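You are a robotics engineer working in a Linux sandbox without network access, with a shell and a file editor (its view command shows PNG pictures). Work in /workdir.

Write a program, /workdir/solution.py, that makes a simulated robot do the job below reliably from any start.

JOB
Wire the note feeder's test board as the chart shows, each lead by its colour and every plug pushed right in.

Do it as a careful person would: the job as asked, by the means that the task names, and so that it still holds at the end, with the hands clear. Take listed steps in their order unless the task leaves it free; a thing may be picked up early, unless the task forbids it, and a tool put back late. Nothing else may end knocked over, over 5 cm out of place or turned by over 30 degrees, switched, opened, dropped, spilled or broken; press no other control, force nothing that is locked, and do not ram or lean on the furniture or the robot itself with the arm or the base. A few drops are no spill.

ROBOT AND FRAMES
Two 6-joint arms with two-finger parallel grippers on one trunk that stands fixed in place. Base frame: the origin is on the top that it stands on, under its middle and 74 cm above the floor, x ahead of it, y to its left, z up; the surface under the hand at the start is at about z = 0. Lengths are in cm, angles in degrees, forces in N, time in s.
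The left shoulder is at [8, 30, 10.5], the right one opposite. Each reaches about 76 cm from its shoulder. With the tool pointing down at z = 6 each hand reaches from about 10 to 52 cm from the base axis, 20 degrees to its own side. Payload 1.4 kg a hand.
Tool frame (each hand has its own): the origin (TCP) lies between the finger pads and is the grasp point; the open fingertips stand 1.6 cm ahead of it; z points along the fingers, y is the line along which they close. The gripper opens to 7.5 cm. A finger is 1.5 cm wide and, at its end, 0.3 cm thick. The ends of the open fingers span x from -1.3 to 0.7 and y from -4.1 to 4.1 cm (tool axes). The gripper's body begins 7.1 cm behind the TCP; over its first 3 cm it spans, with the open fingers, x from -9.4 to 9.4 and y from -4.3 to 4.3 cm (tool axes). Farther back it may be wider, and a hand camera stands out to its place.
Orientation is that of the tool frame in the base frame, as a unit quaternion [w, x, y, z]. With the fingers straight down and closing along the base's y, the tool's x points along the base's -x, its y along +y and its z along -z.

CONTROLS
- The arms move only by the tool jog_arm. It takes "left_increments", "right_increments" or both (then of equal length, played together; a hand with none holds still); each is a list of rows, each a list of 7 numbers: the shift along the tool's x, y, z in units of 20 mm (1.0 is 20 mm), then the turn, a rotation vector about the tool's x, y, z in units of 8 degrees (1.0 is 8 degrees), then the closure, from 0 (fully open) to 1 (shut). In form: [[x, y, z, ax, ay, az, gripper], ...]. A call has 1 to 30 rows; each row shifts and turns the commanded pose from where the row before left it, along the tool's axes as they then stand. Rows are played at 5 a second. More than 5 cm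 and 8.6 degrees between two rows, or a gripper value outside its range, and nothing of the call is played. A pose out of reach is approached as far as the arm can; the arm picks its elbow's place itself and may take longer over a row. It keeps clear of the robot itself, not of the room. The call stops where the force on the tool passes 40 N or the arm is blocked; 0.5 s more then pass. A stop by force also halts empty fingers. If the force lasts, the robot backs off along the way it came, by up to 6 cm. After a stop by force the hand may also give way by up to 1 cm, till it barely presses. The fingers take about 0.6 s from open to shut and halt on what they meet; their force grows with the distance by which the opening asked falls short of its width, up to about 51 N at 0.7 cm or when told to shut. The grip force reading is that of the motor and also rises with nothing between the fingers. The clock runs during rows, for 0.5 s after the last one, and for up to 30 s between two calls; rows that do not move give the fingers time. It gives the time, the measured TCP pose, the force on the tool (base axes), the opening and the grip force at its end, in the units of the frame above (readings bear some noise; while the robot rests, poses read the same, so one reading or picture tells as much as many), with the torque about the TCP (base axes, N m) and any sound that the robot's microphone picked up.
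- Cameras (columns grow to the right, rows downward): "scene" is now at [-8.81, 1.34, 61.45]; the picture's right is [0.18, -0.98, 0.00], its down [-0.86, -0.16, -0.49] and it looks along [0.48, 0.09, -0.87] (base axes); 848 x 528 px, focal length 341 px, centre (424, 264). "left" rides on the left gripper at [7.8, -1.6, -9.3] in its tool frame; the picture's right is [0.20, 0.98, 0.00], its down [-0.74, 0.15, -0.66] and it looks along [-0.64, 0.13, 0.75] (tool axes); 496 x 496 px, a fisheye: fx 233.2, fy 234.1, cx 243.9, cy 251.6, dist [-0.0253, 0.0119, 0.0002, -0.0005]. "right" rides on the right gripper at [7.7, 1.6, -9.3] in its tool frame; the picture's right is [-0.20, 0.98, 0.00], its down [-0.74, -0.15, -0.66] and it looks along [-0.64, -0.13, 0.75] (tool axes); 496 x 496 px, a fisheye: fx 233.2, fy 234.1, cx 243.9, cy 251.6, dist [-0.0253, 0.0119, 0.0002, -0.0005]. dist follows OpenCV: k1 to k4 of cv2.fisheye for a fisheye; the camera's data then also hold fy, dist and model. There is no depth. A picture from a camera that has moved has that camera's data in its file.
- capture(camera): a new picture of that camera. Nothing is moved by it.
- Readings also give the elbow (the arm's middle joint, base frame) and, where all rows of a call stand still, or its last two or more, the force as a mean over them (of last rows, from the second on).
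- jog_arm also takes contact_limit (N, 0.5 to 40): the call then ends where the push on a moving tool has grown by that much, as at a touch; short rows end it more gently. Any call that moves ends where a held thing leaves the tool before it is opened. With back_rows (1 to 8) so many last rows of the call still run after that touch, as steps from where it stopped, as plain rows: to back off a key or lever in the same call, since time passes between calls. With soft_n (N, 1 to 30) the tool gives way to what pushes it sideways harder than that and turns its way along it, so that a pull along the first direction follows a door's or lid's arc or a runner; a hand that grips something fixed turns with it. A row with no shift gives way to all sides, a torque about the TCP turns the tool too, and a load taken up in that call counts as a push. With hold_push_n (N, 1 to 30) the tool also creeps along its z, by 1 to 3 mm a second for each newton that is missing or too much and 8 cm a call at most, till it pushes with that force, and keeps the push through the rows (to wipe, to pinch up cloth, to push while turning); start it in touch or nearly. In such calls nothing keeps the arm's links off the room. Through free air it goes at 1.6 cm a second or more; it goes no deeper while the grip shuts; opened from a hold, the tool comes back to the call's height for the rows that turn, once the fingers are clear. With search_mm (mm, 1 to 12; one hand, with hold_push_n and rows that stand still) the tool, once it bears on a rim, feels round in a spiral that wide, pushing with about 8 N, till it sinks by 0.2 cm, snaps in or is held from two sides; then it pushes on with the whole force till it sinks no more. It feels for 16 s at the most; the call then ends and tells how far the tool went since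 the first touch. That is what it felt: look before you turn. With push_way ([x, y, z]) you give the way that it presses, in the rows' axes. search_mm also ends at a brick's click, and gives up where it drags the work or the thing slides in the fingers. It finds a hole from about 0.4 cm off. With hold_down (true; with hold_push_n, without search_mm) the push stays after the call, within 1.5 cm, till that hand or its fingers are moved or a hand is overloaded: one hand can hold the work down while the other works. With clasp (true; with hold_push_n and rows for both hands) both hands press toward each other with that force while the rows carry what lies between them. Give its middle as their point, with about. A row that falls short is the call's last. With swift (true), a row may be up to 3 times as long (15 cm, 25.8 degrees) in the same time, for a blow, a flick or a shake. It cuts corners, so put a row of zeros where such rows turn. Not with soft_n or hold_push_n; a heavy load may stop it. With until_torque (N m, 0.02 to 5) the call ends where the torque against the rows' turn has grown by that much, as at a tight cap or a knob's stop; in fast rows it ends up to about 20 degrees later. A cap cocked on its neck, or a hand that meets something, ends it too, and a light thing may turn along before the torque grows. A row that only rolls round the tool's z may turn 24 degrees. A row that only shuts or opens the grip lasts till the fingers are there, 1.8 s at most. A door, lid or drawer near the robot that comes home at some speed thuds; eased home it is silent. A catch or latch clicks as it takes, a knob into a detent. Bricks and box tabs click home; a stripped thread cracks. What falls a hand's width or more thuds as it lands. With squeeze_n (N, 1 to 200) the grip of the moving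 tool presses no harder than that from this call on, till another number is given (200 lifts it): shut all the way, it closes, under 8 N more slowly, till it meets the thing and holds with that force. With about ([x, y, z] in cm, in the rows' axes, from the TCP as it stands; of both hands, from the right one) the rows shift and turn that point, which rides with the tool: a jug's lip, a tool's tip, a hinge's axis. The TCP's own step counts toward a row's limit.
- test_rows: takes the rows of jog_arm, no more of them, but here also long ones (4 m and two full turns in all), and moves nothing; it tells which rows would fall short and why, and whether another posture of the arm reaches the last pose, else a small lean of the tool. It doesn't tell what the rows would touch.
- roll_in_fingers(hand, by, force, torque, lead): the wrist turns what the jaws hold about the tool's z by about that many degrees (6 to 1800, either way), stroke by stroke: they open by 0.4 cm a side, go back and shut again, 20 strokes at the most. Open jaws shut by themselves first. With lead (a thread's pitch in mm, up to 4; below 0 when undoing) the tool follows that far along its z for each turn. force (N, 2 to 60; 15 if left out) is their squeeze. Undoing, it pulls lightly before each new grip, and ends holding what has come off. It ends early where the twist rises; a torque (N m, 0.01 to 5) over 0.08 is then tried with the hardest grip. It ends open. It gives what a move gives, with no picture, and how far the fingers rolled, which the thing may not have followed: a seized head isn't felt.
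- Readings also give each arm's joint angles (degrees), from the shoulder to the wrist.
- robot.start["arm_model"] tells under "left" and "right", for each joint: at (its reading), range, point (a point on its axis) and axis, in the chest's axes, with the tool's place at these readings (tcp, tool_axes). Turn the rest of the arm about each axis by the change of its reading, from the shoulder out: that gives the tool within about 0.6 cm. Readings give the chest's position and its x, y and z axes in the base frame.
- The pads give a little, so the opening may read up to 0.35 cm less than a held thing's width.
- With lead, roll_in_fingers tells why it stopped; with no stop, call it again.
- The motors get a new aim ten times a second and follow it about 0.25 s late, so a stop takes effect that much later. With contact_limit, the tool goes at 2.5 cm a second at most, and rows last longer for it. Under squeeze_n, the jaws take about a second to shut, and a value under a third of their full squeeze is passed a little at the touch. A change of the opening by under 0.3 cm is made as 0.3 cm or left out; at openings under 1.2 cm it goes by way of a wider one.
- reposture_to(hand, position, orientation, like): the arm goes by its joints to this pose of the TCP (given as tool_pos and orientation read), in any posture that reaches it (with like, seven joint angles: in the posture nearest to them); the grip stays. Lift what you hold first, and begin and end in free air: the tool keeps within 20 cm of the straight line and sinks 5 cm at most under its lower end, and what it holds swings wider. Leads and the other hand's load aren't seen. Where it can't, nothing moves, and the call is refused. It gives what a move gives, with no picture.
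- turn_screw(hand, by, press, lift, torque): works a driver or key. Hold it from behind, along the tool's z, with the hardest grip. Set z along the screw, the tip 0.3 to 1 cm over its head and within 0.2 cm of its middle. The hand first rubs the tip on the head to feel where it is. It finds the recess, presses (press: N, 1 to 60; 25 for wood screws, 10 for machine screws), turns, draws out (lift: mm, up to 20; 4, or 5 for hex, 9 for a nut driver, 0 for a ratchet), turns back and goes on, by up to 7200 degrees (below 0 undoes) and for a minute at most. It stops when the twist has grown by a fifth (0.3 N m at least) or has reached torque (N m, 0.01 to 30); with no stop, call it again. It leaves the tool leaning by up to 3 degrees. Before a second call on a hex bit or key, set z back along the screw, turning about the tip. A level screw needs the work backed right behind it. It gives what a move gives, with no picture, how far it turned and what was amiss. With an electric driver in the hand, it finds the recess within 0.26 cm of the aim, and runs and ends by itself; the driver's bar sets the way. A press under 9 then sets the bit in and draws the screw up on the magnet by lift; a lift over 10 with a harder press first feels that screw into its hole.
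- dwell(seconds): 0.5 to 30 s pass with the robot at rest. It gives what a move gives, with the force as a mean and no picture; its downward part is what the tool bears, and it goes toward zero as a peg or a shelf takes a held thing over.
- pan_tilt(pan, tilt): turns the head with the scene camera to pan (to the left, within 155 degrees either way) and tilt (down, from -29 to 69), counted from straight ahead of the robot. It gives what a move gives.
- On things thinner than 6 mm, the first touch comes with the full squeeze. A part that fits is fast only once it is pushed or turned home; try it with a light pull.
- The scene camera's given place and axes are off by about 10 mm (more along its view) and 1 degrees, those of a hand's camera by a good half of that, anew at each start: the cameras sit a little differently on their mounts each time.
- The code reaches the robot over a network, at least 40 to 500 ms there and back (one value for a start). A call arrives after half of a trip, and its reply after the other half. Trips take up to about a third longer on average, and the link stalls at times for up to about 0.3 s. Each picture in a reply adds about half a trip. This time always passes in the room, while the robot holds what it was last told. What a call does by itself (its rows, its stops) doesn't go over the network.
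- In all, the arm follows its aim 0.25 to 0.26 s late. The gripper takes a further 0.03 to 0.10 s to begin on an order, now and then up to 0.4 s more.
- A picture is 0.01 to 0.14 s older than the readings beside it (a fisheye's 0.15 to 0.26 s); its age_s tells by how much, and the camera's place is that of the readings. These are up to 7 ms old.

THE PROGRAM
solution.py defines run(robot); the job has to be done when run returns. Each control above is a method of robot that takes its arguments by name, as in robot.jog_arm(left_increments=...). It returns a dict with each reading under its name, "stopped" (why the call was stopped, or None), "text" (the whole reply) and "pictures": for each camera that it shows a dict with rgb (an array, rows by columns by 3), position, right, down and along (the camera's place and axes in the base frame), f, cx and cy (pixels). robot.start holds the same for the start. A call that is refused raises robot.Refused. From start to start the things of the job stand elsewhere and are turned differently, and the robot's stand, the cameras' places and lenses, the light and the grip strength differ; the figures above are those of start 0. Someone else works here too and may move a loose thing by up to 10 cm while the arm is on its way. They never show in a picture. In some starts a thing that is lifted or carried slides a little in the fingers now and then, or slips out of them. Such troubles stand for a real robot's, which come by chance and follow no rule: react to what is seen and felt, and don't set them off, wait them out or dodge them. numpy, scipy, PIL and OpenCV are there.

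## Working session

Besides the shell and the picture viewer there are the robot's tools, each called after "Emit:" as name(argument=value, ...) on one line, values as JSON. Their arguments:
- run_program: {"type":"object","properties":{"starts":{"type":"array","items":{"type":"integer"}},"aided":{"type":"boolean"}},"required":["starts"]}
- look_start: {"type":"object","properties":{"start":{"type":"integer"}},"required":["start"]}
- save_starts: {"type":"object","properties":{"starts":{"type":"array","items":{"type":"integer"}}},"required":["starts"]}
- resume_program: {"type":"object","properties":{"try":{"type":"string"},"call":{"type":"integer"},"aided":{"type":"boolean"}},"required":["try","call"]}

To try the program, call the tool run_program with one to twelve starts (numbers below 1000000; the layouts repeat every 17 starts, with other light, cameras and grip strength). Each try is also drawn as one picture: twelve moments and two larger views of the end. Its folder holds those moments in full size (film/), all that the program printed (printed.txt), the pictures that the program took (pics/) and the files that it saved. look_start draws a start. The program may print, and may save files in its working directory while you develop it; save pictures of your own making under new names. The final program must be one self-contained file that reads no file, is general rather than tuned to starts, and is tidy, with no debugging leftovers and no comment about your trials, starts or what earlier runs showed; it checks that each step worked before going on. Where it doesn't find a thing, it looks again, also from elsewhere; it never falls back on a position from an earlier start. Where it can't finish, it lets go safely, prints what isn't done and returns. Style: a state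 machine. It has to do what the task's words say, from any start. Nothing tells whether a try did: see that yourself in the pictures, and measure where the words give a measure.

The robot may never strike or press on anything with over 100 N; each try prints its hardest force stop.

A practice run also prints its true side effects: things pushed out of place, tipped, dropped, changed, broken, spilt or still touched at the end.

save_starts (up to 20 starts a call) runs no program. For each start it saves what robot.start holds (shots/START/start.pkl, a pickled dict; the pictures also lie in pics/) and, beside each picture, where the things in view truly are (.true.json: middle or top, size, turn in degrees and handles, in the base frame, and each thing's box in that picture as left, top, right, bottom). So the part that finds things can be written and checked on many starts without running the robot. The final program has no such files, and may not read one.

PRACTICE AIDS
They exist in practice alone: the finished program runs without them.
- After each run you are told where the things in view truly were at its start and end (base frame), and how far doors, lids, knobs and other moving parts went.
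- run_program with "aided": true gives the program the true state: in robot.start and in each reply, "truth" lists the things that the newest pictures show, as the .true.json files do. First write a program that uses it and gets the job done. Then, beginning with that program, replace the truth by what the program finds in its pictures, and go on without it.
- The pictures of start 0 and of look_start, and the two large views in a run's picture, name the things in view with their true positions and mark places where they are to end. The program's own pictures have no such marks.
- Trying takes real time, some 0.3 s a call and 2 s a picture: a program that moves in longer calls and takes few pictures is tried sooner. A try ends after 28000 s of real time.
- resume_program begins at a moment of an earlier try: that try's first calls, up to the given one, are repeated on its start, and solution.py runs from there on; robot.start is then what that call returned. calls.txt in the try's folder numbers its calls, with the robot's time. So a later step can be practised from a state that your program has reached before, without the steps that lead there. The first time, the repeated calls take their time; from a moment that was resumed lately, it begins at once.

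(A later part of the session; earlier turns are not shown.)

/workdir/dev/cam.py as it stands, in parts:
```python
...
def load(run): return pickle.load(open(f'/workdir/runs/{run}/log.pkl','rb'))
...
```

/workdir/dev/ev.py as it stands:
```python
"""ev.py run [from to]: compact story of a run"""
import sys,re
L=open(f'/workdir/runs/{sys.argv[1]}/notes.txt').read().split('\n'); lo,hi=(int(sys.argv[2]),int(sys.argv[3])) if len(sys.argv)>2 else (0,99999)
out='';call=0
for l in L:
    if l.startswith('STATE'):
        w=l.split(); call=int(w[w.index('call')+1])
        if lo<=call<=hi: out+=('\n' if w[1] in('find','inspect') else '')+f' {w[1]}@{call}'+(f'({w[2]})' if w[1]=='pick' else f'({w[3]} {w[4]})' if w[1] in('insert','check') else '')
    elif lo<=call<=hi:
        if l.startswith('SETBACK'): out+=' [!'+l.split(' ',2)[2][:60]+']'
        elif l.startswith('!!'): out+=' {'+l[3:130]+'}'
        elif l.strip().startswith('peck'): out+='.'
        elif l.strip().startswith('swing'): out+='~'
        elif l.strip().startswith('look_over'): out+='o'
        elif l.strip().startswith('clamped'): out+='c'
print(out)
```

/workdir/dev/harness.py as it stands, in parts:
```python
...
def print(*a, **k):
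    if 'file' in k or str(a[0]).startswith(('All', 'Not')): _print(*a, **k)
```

```bash
cd /workdir; cat > dev/story.sh <<'E'
#!/bin/bash
# story.sh NNN : setbacks and board moves of each start of a run
cd /workdir
for r in $(ls runs | grep ^$1); do echo "== $r"; python3 dev/ev.py $r | sed -E 's/ (present|clamp|regrasp|approach|seat|find|recover|inspect|survey|calibrate|plan)@[0-9]+//g' | grep -a '\[!\|{\|retake\|fetch' | cut -c1-${2:-300}; done
python3 dev/drag.py $(ls runs | grep ^$1) | grep -B1 MOVED
E
chmod +x dev/story.sh; dev/story.sh 030
```

```text
== 030_start0
o pick@234(black)c~ insert@280(BATTERY -)......... [!the pin does not enter socket BATTERY -] insert@304(BATTERY -).... check@335(BATTERY -)
== 030_start1
o pick@66(yellow)c~ insert@112(SWITCH OUT).. {stopped stopped in row 3 (left hand): the force on the tool passed its limit at 45 N (the readings are from after the stop); th} check@137(SWITCH OUT)
oo pick@144(yellow)c insert@197(BUTTON IN).. {stopped stopped in row 3 (left hand): the force on the tool passed its limit at 40 N (the readings are from after the stop); th} check@221(BUTTON IN)
o pick@226(black)c~ insert@284(BATTERY -).. {stopped stopped in row 3 (left hand): the force on the tool passed its limit at 40 N (the readings are from after the stop); th} check@308(BATTERY -)
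ooo pick@317(black)ccc [!the right hand does not get hold of the pin]c insert@408(MOTOR -).. check@435(MOTOR -)
o pick@440(red)c~ insert@492(BATTERY +)... {stopped stopped in row 3 (left hand): the force on the tool passed its limit at 40 N (the readings are from after the stop); th} check@520(BATTERY +)
 check@810(SWITCH IN) retake@819 check@852(SWITCH IN)
== 030_start11
o pick@66(yellow) [!the right arm cannot reach [ 29.7 -11.2  17.6]]c~ insert@119(SWITCH OUT).. check@145(SWITCH OUT)
o pick@562(blue)~c insert@612(MOTOR +) [!socket MOTOR + is not seen where it was] insert@618(MOTOR +) [!socket MOTOR + is not seen where it was] fetch@623
oo pick@631(blue)c insert@674(MOTOR +) [!socket MOTOR + is not seen where it was] insert@680(MOTOR +).. check@719(MOTOR +)
== 030_start13
== 030_start2
oo pick@481(red)c insert@523(SWITCH IN) [!the board has been moved] insert@529(SWITCH IN).. check@569(SWITCH IN)
 check@749(SWITCH OUT) [!the plug in socket SWITCH OUT is not seen]
 check@762(SWITCH IN) retake@771 check@806(SWITCH IN) retake@817 check@850(SWITCH IN)
== 030_start8
o pick@67(yellow)c~ insert@116(SWITCH OUT).. {stopped stopped in row 2 (left hand): the force on the tool passed its limit at 40 N (the readings are from after the stop); th} check@143(SWITCH OUT)
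o pick@234(black) [!the left hand shut to 0.0 cm, not on a plug's body]
== 030_start2
   MOVED 522 523 red ['approach'] second [ 2.6  1.5 -9. ]
```

View /workdir/runs/030_start2/film.png

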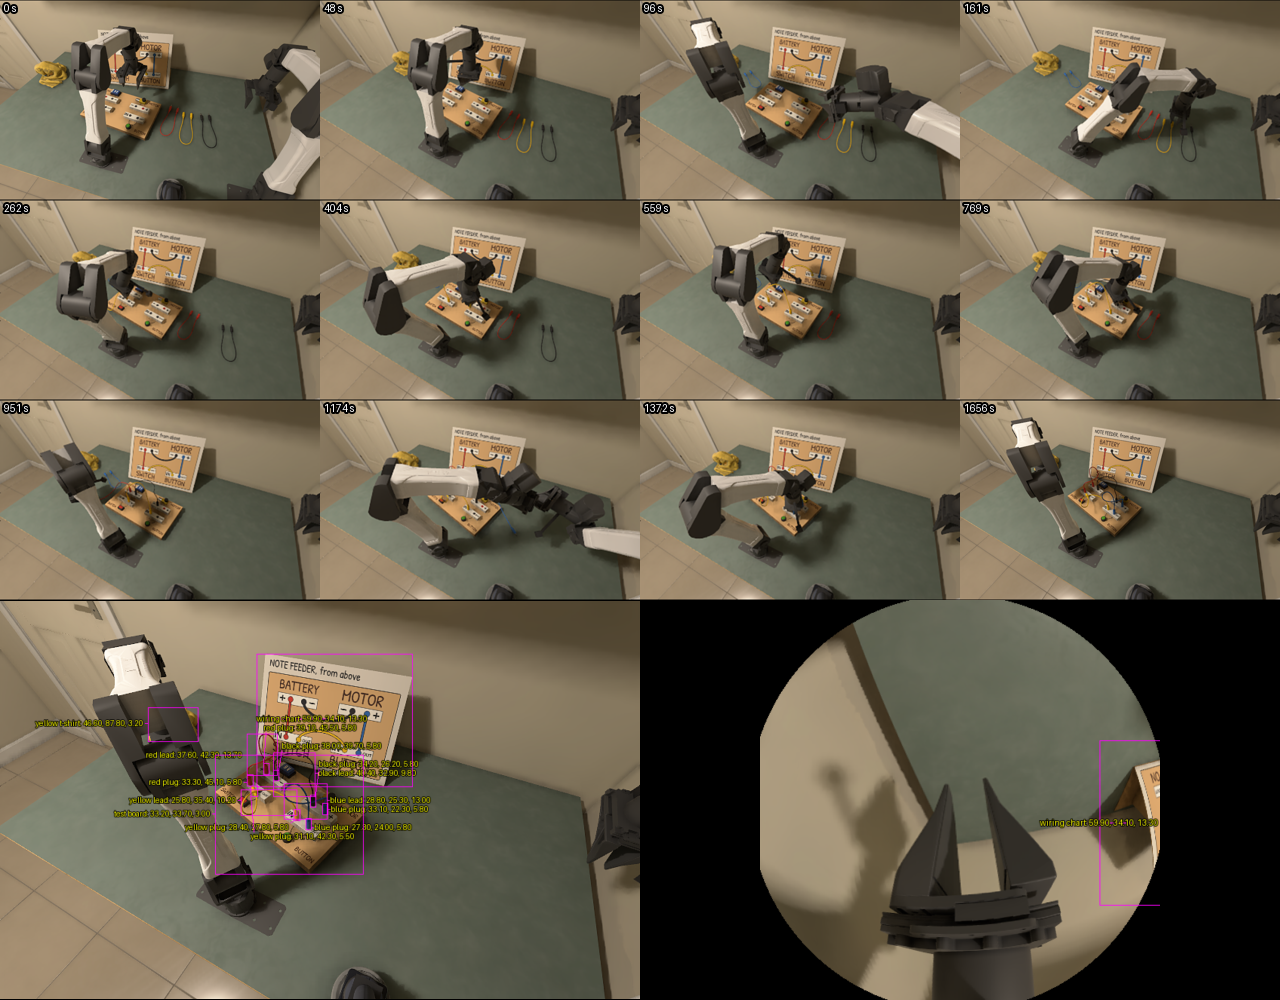

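```bash
cd /workdir; python3 dev/ev.py 030_start2 | cut -c1-300; awk '/STATE find red.* call 47/{f=1} /STATE find blue/{f=0} f' runs/030_start2/notes.txt | grep -v 'observe\|settle\|push' | cut -c1-200
```

```text
 survey@0 calibrate@4 plan@57oo
 find@63o pick@66(yellow) present@79 clamp@80c regrasp@94 approach@110~ insert@116(SWITCH OUT).. seat@121 check@144(SWITCH OUT)
 find@147oo pick@151(yellow) present@164 clamp@166c regrasp@180 approach@196 insert@197(BUTTON IN).. seat@202 check@223(BUTTON IN)
 find@226o pick@228(black) present@241 clamp@242c regrasp@255 approach@270~ insert@276(BATTERY -).. seat@281 check@304(BATTERY -)
 find@307oo pick@311(black) present@321 clamp@323c regrasp@336 approach@351 insert@352(MOTOR -)... seat@359 check@393(MOTOR -)
 find@396o pick@398(red) present@408 clamp@409c regrasp@423 approach@438~ insert@444(BATTERY +)... seat@451 check@474(BATTERY +)
 find@477oo pick@481(red) present@491 clamp@493c regrasp@506 approach@522 insert@523(SWITCH IN) [!the board has been moved] recover@525 approach@528 insert@529(SWITCH IN).. seat@534 check@569(SWITCH IN)
 find@572o pick@574(blue) present@590~ clamp@595c regrasp@606 approach@624 insert@626(MOTOR +).. seat@631 check@654(MOTOR +)
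 find@657oo pick@661(blue) present@671 clamp@672c regrasp@685 approach@701 insert@702(BUTTON OUT).. seat@707 check@730(BUTTON OUT)
 find@733
 inspect@733 check@733(BUTTON OUT)
 find@739
 inspect@739 check@739(BUTTON IN)
 find@749
 inspect@749 check@749(SWITCH OUT) [!the plug in socket SWITCH OUT is not seen] recover@757
 find@762
 inspect@762 check@762(SWITCH IN) retake@771 seat@783 check@806(SWITCH IN) retake@817 seat@827 check@850(SWITCH IN)
 find@853
 inspect@853 check@853(MOTOR +)
 find@857
 inspect@857 check@857(MOTOR -)
 find@861
 inspect@861 check@861(BATTERY -)
 find@865
 inspect@865 check@865(BATTERY +)
 find@867
 inspect@867
STATE find red BATTERY + call 477 t 928.8
    board 0.43 0.41 [-1.16 -0.44  0.  ]
  look_over left [22.74 60.1   0.  ] 479 {'red': [([20.6, 60.8, 0.6], 2.1)]}
    board 0.59 0.55 [-1.38 -1.07  0.  ]
  look_over left [20.61 60.76  0.6 ] 481 {'red': [([20.6, 60.7, 0.6], 2.11)], 'blue': [([43.0, 69.6, 0.6], 1.7)]}
STATE pick red BATTERY + call 481 t 937.6
  pick left [20.56 60.67  0.6 ] [-0.84  0.54 -0.01] -1 0 171.68 cost -0.23
    belief left [20.57 60.84  0.79] [-0.83  0.56  0.03] truth [-0.16 -0.14  0.19]
    belief left [20.4  60.89  0.64] [-0.84  0.55  0.01] truth [-0.19 -0.31  0.04]
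    down [0.   0.01 0.23] [0.5 0.2 5.5]
    load [-0.85  0.02  1.22] 173.04 -0.02 width 1.12 quality 0.31 0.32
STATE present red BATTERY + call 491 t 954.2
  station [34.03 25.04 21.  ] -68.09 [-0.67 -0.27  0.69] [ 0.14 -0.19  0.5  -0.1  -0.22]
STATE clamp red BATTERY + call 493 t 963.1
    load [-0.76  0.02  1.16] 174.14 -0.01 width 1.12 quality 0.35 0.35
    left belief [33.96 24.97 21.14] [ 0.36 -0.93  0.01] truth [-0.04  0.    0.05]
    right belief [33.85 24.99 21.14] [ 0.37 -0.93 -0.01]
    right belief [33.85 24.95 21.17] [ 0.38 -0.93 -0.01]
    clamped 0.2 [-0.5 -1.5  1.1] [ 2.4 -1.2  1.1]
STATE regrasp red BATTERY + call 506 t 982.9
    belief left [33.8  24.95 21.05] [ 0.38 -0.92 -0.01] truth [-0.01 -0.05  0.05]
    belief left [33.79 24.96 20.99] [ 0.38 -0.92 -0.01] truth [-0.03  0.03 -0.01]
    belief left [33.79 24.95 21.  ] [ 0.38 -0.92 -0.01] truth [0.08 0.05 0.1 ]
    load [0.29 0.02 1.15] 64.65 -0.0 width 1.13 quality 0.45 0.46
STATE approach red BATTERY + call 522 t 1012.2
  approach 266.77 [-36.42 -12.04 115.4   57.31  71.17 -41.98]
STATE insert red SWITCH IN call 523 t 1020.2
    load [0.33 0.01 1.1 ] 64.89 -0.01 width 1.13 quality 0.47 0.47
    board 0.44 0.2 [-2.    1.58  0.  ]
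SETBACK insert the board has been moved
STATE recover red SWITCH IN call 525 t 1021.2
STATE approach red SWITCH IN call 528 t 1026.0
  approach 234.2 [-36.44   5.69  97.87  73.37  63.99 -84.39]
STATE insert red SWITCH IN call 529 t 1029.9
    load [0.34 0.   1.1 ] 65.25 0.0 width 1.13 quality 0.46 0.46
    board 0.55 0.54 [ 0.07 -0.29  0.  ]
    hole [ 0.61 -0.16 -0.  ]
    peck [ 0.16 -0.86  0.  ] depth -0.08 [-0.8  2.7  8.8] truth (array([-0.02,  5.87, -1.4 ]), 0)
    miss [ 0.44 -1.08  0.  ] True tilt [1.01 0.04] truth (array([0.96, 0.64, 0.  ]), 3)
    peck [-0.28  0.22  0.  ] depth 0.45 [-0.5 -0.6  3.9] truth (array([0.96, 0.64, 0.  ]), 3)
STATE seat red SWITCH IN call 534 t 1042.3
    eased [-0.06  0.06 -1.05] [-2.1 -1.2  2. ] advance 0.6
    truth (array([ 0.01, -0.05, -1.  ]), 1)
    eased [-0.04  0.04 -1.43] [-0.5  0.1  3.2] advance 0.38
    truth (array([ 0.01, -0.05, -1.4 ]), 1)
    eased [-0.01  0.07 -1.53] [0.7 0.4 2.8] advance 0.1
STATE check red SWITCH IN call 569 t 1098.6
    check 571 SWITCH IN (array([ 0.02,  0.03, -0.1 ]), np.float64(0.6615717328223999)) truth (array([ 0.01, -0.05, -1.4 ]), 1)
STATE find red SWITCH IN call 572 t 1102.3
    board 0.29 0.28 [-1.89  0.14  0.  ]
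  look_over left [44.84 68.61  0.  ] 574 {'blue': [([43.1, 69.6, 0.6], 1.75), ([46.6, 67.8, 0.6], 1.72)]}
STATE pick blue SWITCH IN call 574 t 1106.0
  pick left [43.1  69.64  0.6 ] [ 0.49  0.87 -0.  ] -1 0 163.85 cost 0.64
    belief left [43.1  69.64  0.52] [0.47 0.88 0.06] truth [ 0.06  1.15 -0.07]
    belief left [43.15 69.66  0.59] [0.48 0.87 0.06] truth [ 0.03  1.19 -0.  ]
    down [0.39 0.39 0.38] [-2.6 -3.1 -0.2]
    load [-0.02  0.02  1.3 ] 163.45 -0.01 width 1.1 quality 0.28 0.28
STATE present blue SWITCH IN call 590 t 1133.3
  swing [46.59 67.76  0.61] [31.45  5.58  0.  ] [28.  6.  0.]
  station [33.63  6.75 20.41] -97.06 [-0.72  0.09  0.68] [ 0.53 -0.2   0.2   0.   -0.14]
STATE clamp blue SWITCH IN call 595 t 1159.9
    load [0.03 0.01 1.25] 162.8 0.01 width 1.1 quality 0.37 0.37
    left belief [33.45  6.89 20.27] [-0.11 -0.99 -0.  ] truth [ 0.09 -0.42  0.07]
    right belief [33.49  6.85 20.28] [-0.11 -0.99  0.01]
    right belief [33.47  6.84 20.31] [-0.11 -0.99 -0.  ]
    clamped 0.2 [-1.4 -1.7  0.6] [ 0.4 -0.6  0. ]
STATE regrasp blue SWITCH IN call 606 t 1175.7
    belief left [33.46  6.86 20.27] [-0.11 -0.99 -0.  ] truth [ 0.21 -0.38  0.07]
    belief left [33.42  6.85 20.29] [-0.11 -0.99  0.  ] truth [ 0.23 -0.41  0.09]
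    belief left [33.38  6.79 20.29] [-0.11 -0.99  0.  ] truth [ 0.3  -0.44  0.09]
    load [0.12 0.01 1.2 ] 64.64 -0.0 width 1.1 quality 0.59 0.59
STATE approach blue SWITCH IN call 624 t 1206.3
  approach 204.2 [  8.11  -4.12 108.14  66.47  64.76 -68.41]
STATE insert blue MOTOR + call 626 t 1214.9
    load [ 0.1  -0.    1.22] 64.45 0.01 width 1.1 quality 0.56 0.53
    board 0.35 0.35 [0. 0. 0.]
    hole [ 0.03 -0.08 -0.  ]
    peck [ 0.01 -0.83  0.  ] depth -0.01 [1.2 0.8 9.4] truth (array([-0.11,  0.02,  3.8 ]), 3)
    miss [ 0.05 -0.83  0.  ] True tilt [ 0.7  -0.32] truth (array([0.75, 0.27, 0.  ]), 2)
    peck [-0.04  0.    0.  ] depth 0.3 [0.4 0.1 3.9] truth (array([0.75, 0.27, 0.  ]), 2)
STATE seat blue MOTOR + call 631 t 1227.3
    eased [-0.09  0.16 -1.38] [-1.   0.7  1.3] advance 1.08
    truth (array([-0.01,  0.05, -1.4 ]), 2)
    eased [-0.07 -0.04 -1.48] [ 1.  -0.2  4.1] advance 0.1
STATE check blue MOTOR + call 654 t 1265.2
    check 656 MOTOR + (array([-0.02, -0.  ,  0.04]), np.float64(0.5722359623600567)) truth (array([-0.01,  0.05, -1.4 ]), 1)
```

```bash
cd /workdir; cat dev/t42.py; python3 dev/t42.py 030_start2 522 523 3; python3 dev/pv.py 030_start2 476,479,481,495,510,522,525,531,571 -m left -c 3 -s 0.9; python3 - <<'E'
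import pickle
log=pickle.load(open('/workdir/runs/030_start2/log.pkl','rb'))
last=None
for i,(n,kw,r) in enumerate(log):
    y=[t['centre'] for t in r.get('truth',[]) if t['name']=='yellow plug' and t['centre'][1]>35]
    if y and i>220 and y!=last: print(i,y); last=y
E
```

```text
"""t42.py run from to: commanded path of the left hand in the (believed) board frame"""
exec(open('/workdir/dev/off.py').read())
run,a,b=sys.argv[1],int(sys.argv[2]),int(sys.argv[3]); step=int(sys.argv[4]) if len(sys.argv)>4 else 3
log=pickle.load(open(f'/workdir/runs/{run}/log.pkl','rb')); S=states(run); n,j=job_at(S,a); B=j.room.board; L=j.left
print(n,j.colour,'leash',None if j.room.leash is None else B.local(j.room.leash),'load',L.load and (L.load.centre,L.load.axis))
p,R=L.chain.forward(L.aim)
for i in range(a+1,b+1):
    name,kw,r=log[i]
    for k,row in enumerate(kw.get('left_increments',[])):
        p=p+R@(2*np.array(row[:3])); R=R@turn(np.radians(8*np.array(row[3:6])))
        if k%step==0 and j.room.leash is not None:
            g=L.load or REAR_GRASP; d=R.T@(j.room.leash-p)-g.rear; x=d@np.cross((0,1,0),g.axis)
            print('  ',i,k,B.local(p).round(1),'pin',(B.axes.T@R@g.axis).round(1),'cam',(B.axes.T@R@np.cross((0,1,0),g.axis)).round(1),f'dist {np.linalg.norm(d):.0f} az {math.degrees(math.atan2(d[1],-x)):.0f} rad {math.hypot(d[1],x):.0f} along {d@g.axis:.0f}')
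    if 'left_force' in r: print(i,name,'t',r['time'],'force',r['left_force'],r['stopped'],'w',r['left_width'])
    t=truth(r,'board')
    if t: print(i,'board',t[0]['centre'],t[0]['yaw'])
approach red leash [-11.    3.    8.4] load (array([0.29, 0.02, 1.15]), array([ 0.43, -0.  ,  0.9 ]))
   523 0 [ 5.8  3.9 21. ] pin [ 0.8  0.5 -0.1] cam [ 0.5 -0.6  0.6] dist 20 az 23 rad 16 along -12
   523 3 [ 4.3  3.7 19.8] pin [ 0.8  0.5 -0.3] cam [ 0.6 -0.7  0.3] dist 18 az 44 rad 17 along -7
   523 6 [ 2.2  3.1 18.6] pin [ 0.7  0.4 -0.6] cam [ 0.6 -0.8  0. ] dist 16 az 61 rad 16 along -2
   523 9 [-0.6  2.  18. ] pin [ 0.5  0.4 -0.8] cam [ 0.4 -0.9 -0.2] dist 14 az 75 rad 14 along 4
   523 12 [-4.2  0.7 18.4] pin [ 0.3  0.4 -0.9] cam [ 0.3 -0.9 -0.3] dist 13 az 85 rad 9 along 9
   523 15 [-8.3 -0.9 20.1] pin [ 0.1  0.4 -0.9] cam [ 0.2 -0.9 -0.4] dist 14 az 96 rad 3 along 13
   523 18 [-12.6  -1.7  18.9] pin [-0.   0.3 -0.9] cam [ 0.3 -0.9 -0.3] dist 13 az -82 rad 2 along 13
   523 21 [-16.7  -2.6  15.9] pin [-0.1  0.2 -1. ] cam [ 0.3 -0.9 -0.2] dist 12 az -79 rad 7 along 9
   523 24 [-12.1  -2.7  12.9] pin [ 0.   0.1 -1. ] cam [ 0.1 -1.  -0.1] dist 8 az -15 rad 5 along 6
   523 27 [-10.6  -2.9  12.1] pin [ 0. -0. -1.] cam [-0. -1.  0.] dist 7 az 7 rad 6 along 5
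523 jog_arm t 1020.2 force [0.2, 0.5, 0.4] None w 1.13
523 board [33.2, 33.7, 3.0] -106.0
[476, 479, 481, 495, 510, 522, 525, 531, 571]
221 [[28.5, 39.5, 5.8]]
523 [[31.6, 42.6, 5.7]]
550 [[31.5, 42.6, 5.7]]
569 [[31.4, 42.5, 5.7]]
629 [[31.4, 42.5, 5.6]]
631 [[31.3, 42.5, 5.6]]
632 [[31.3, 42.4, 5.5]]
635 [[31.2, 42.4, 5.5]]
643 [[31.1, 42.4, 5.4]]
654 [[31.2, 42.4, 5.5]]
806 [[31.1, 42.3, 5.5]]
```

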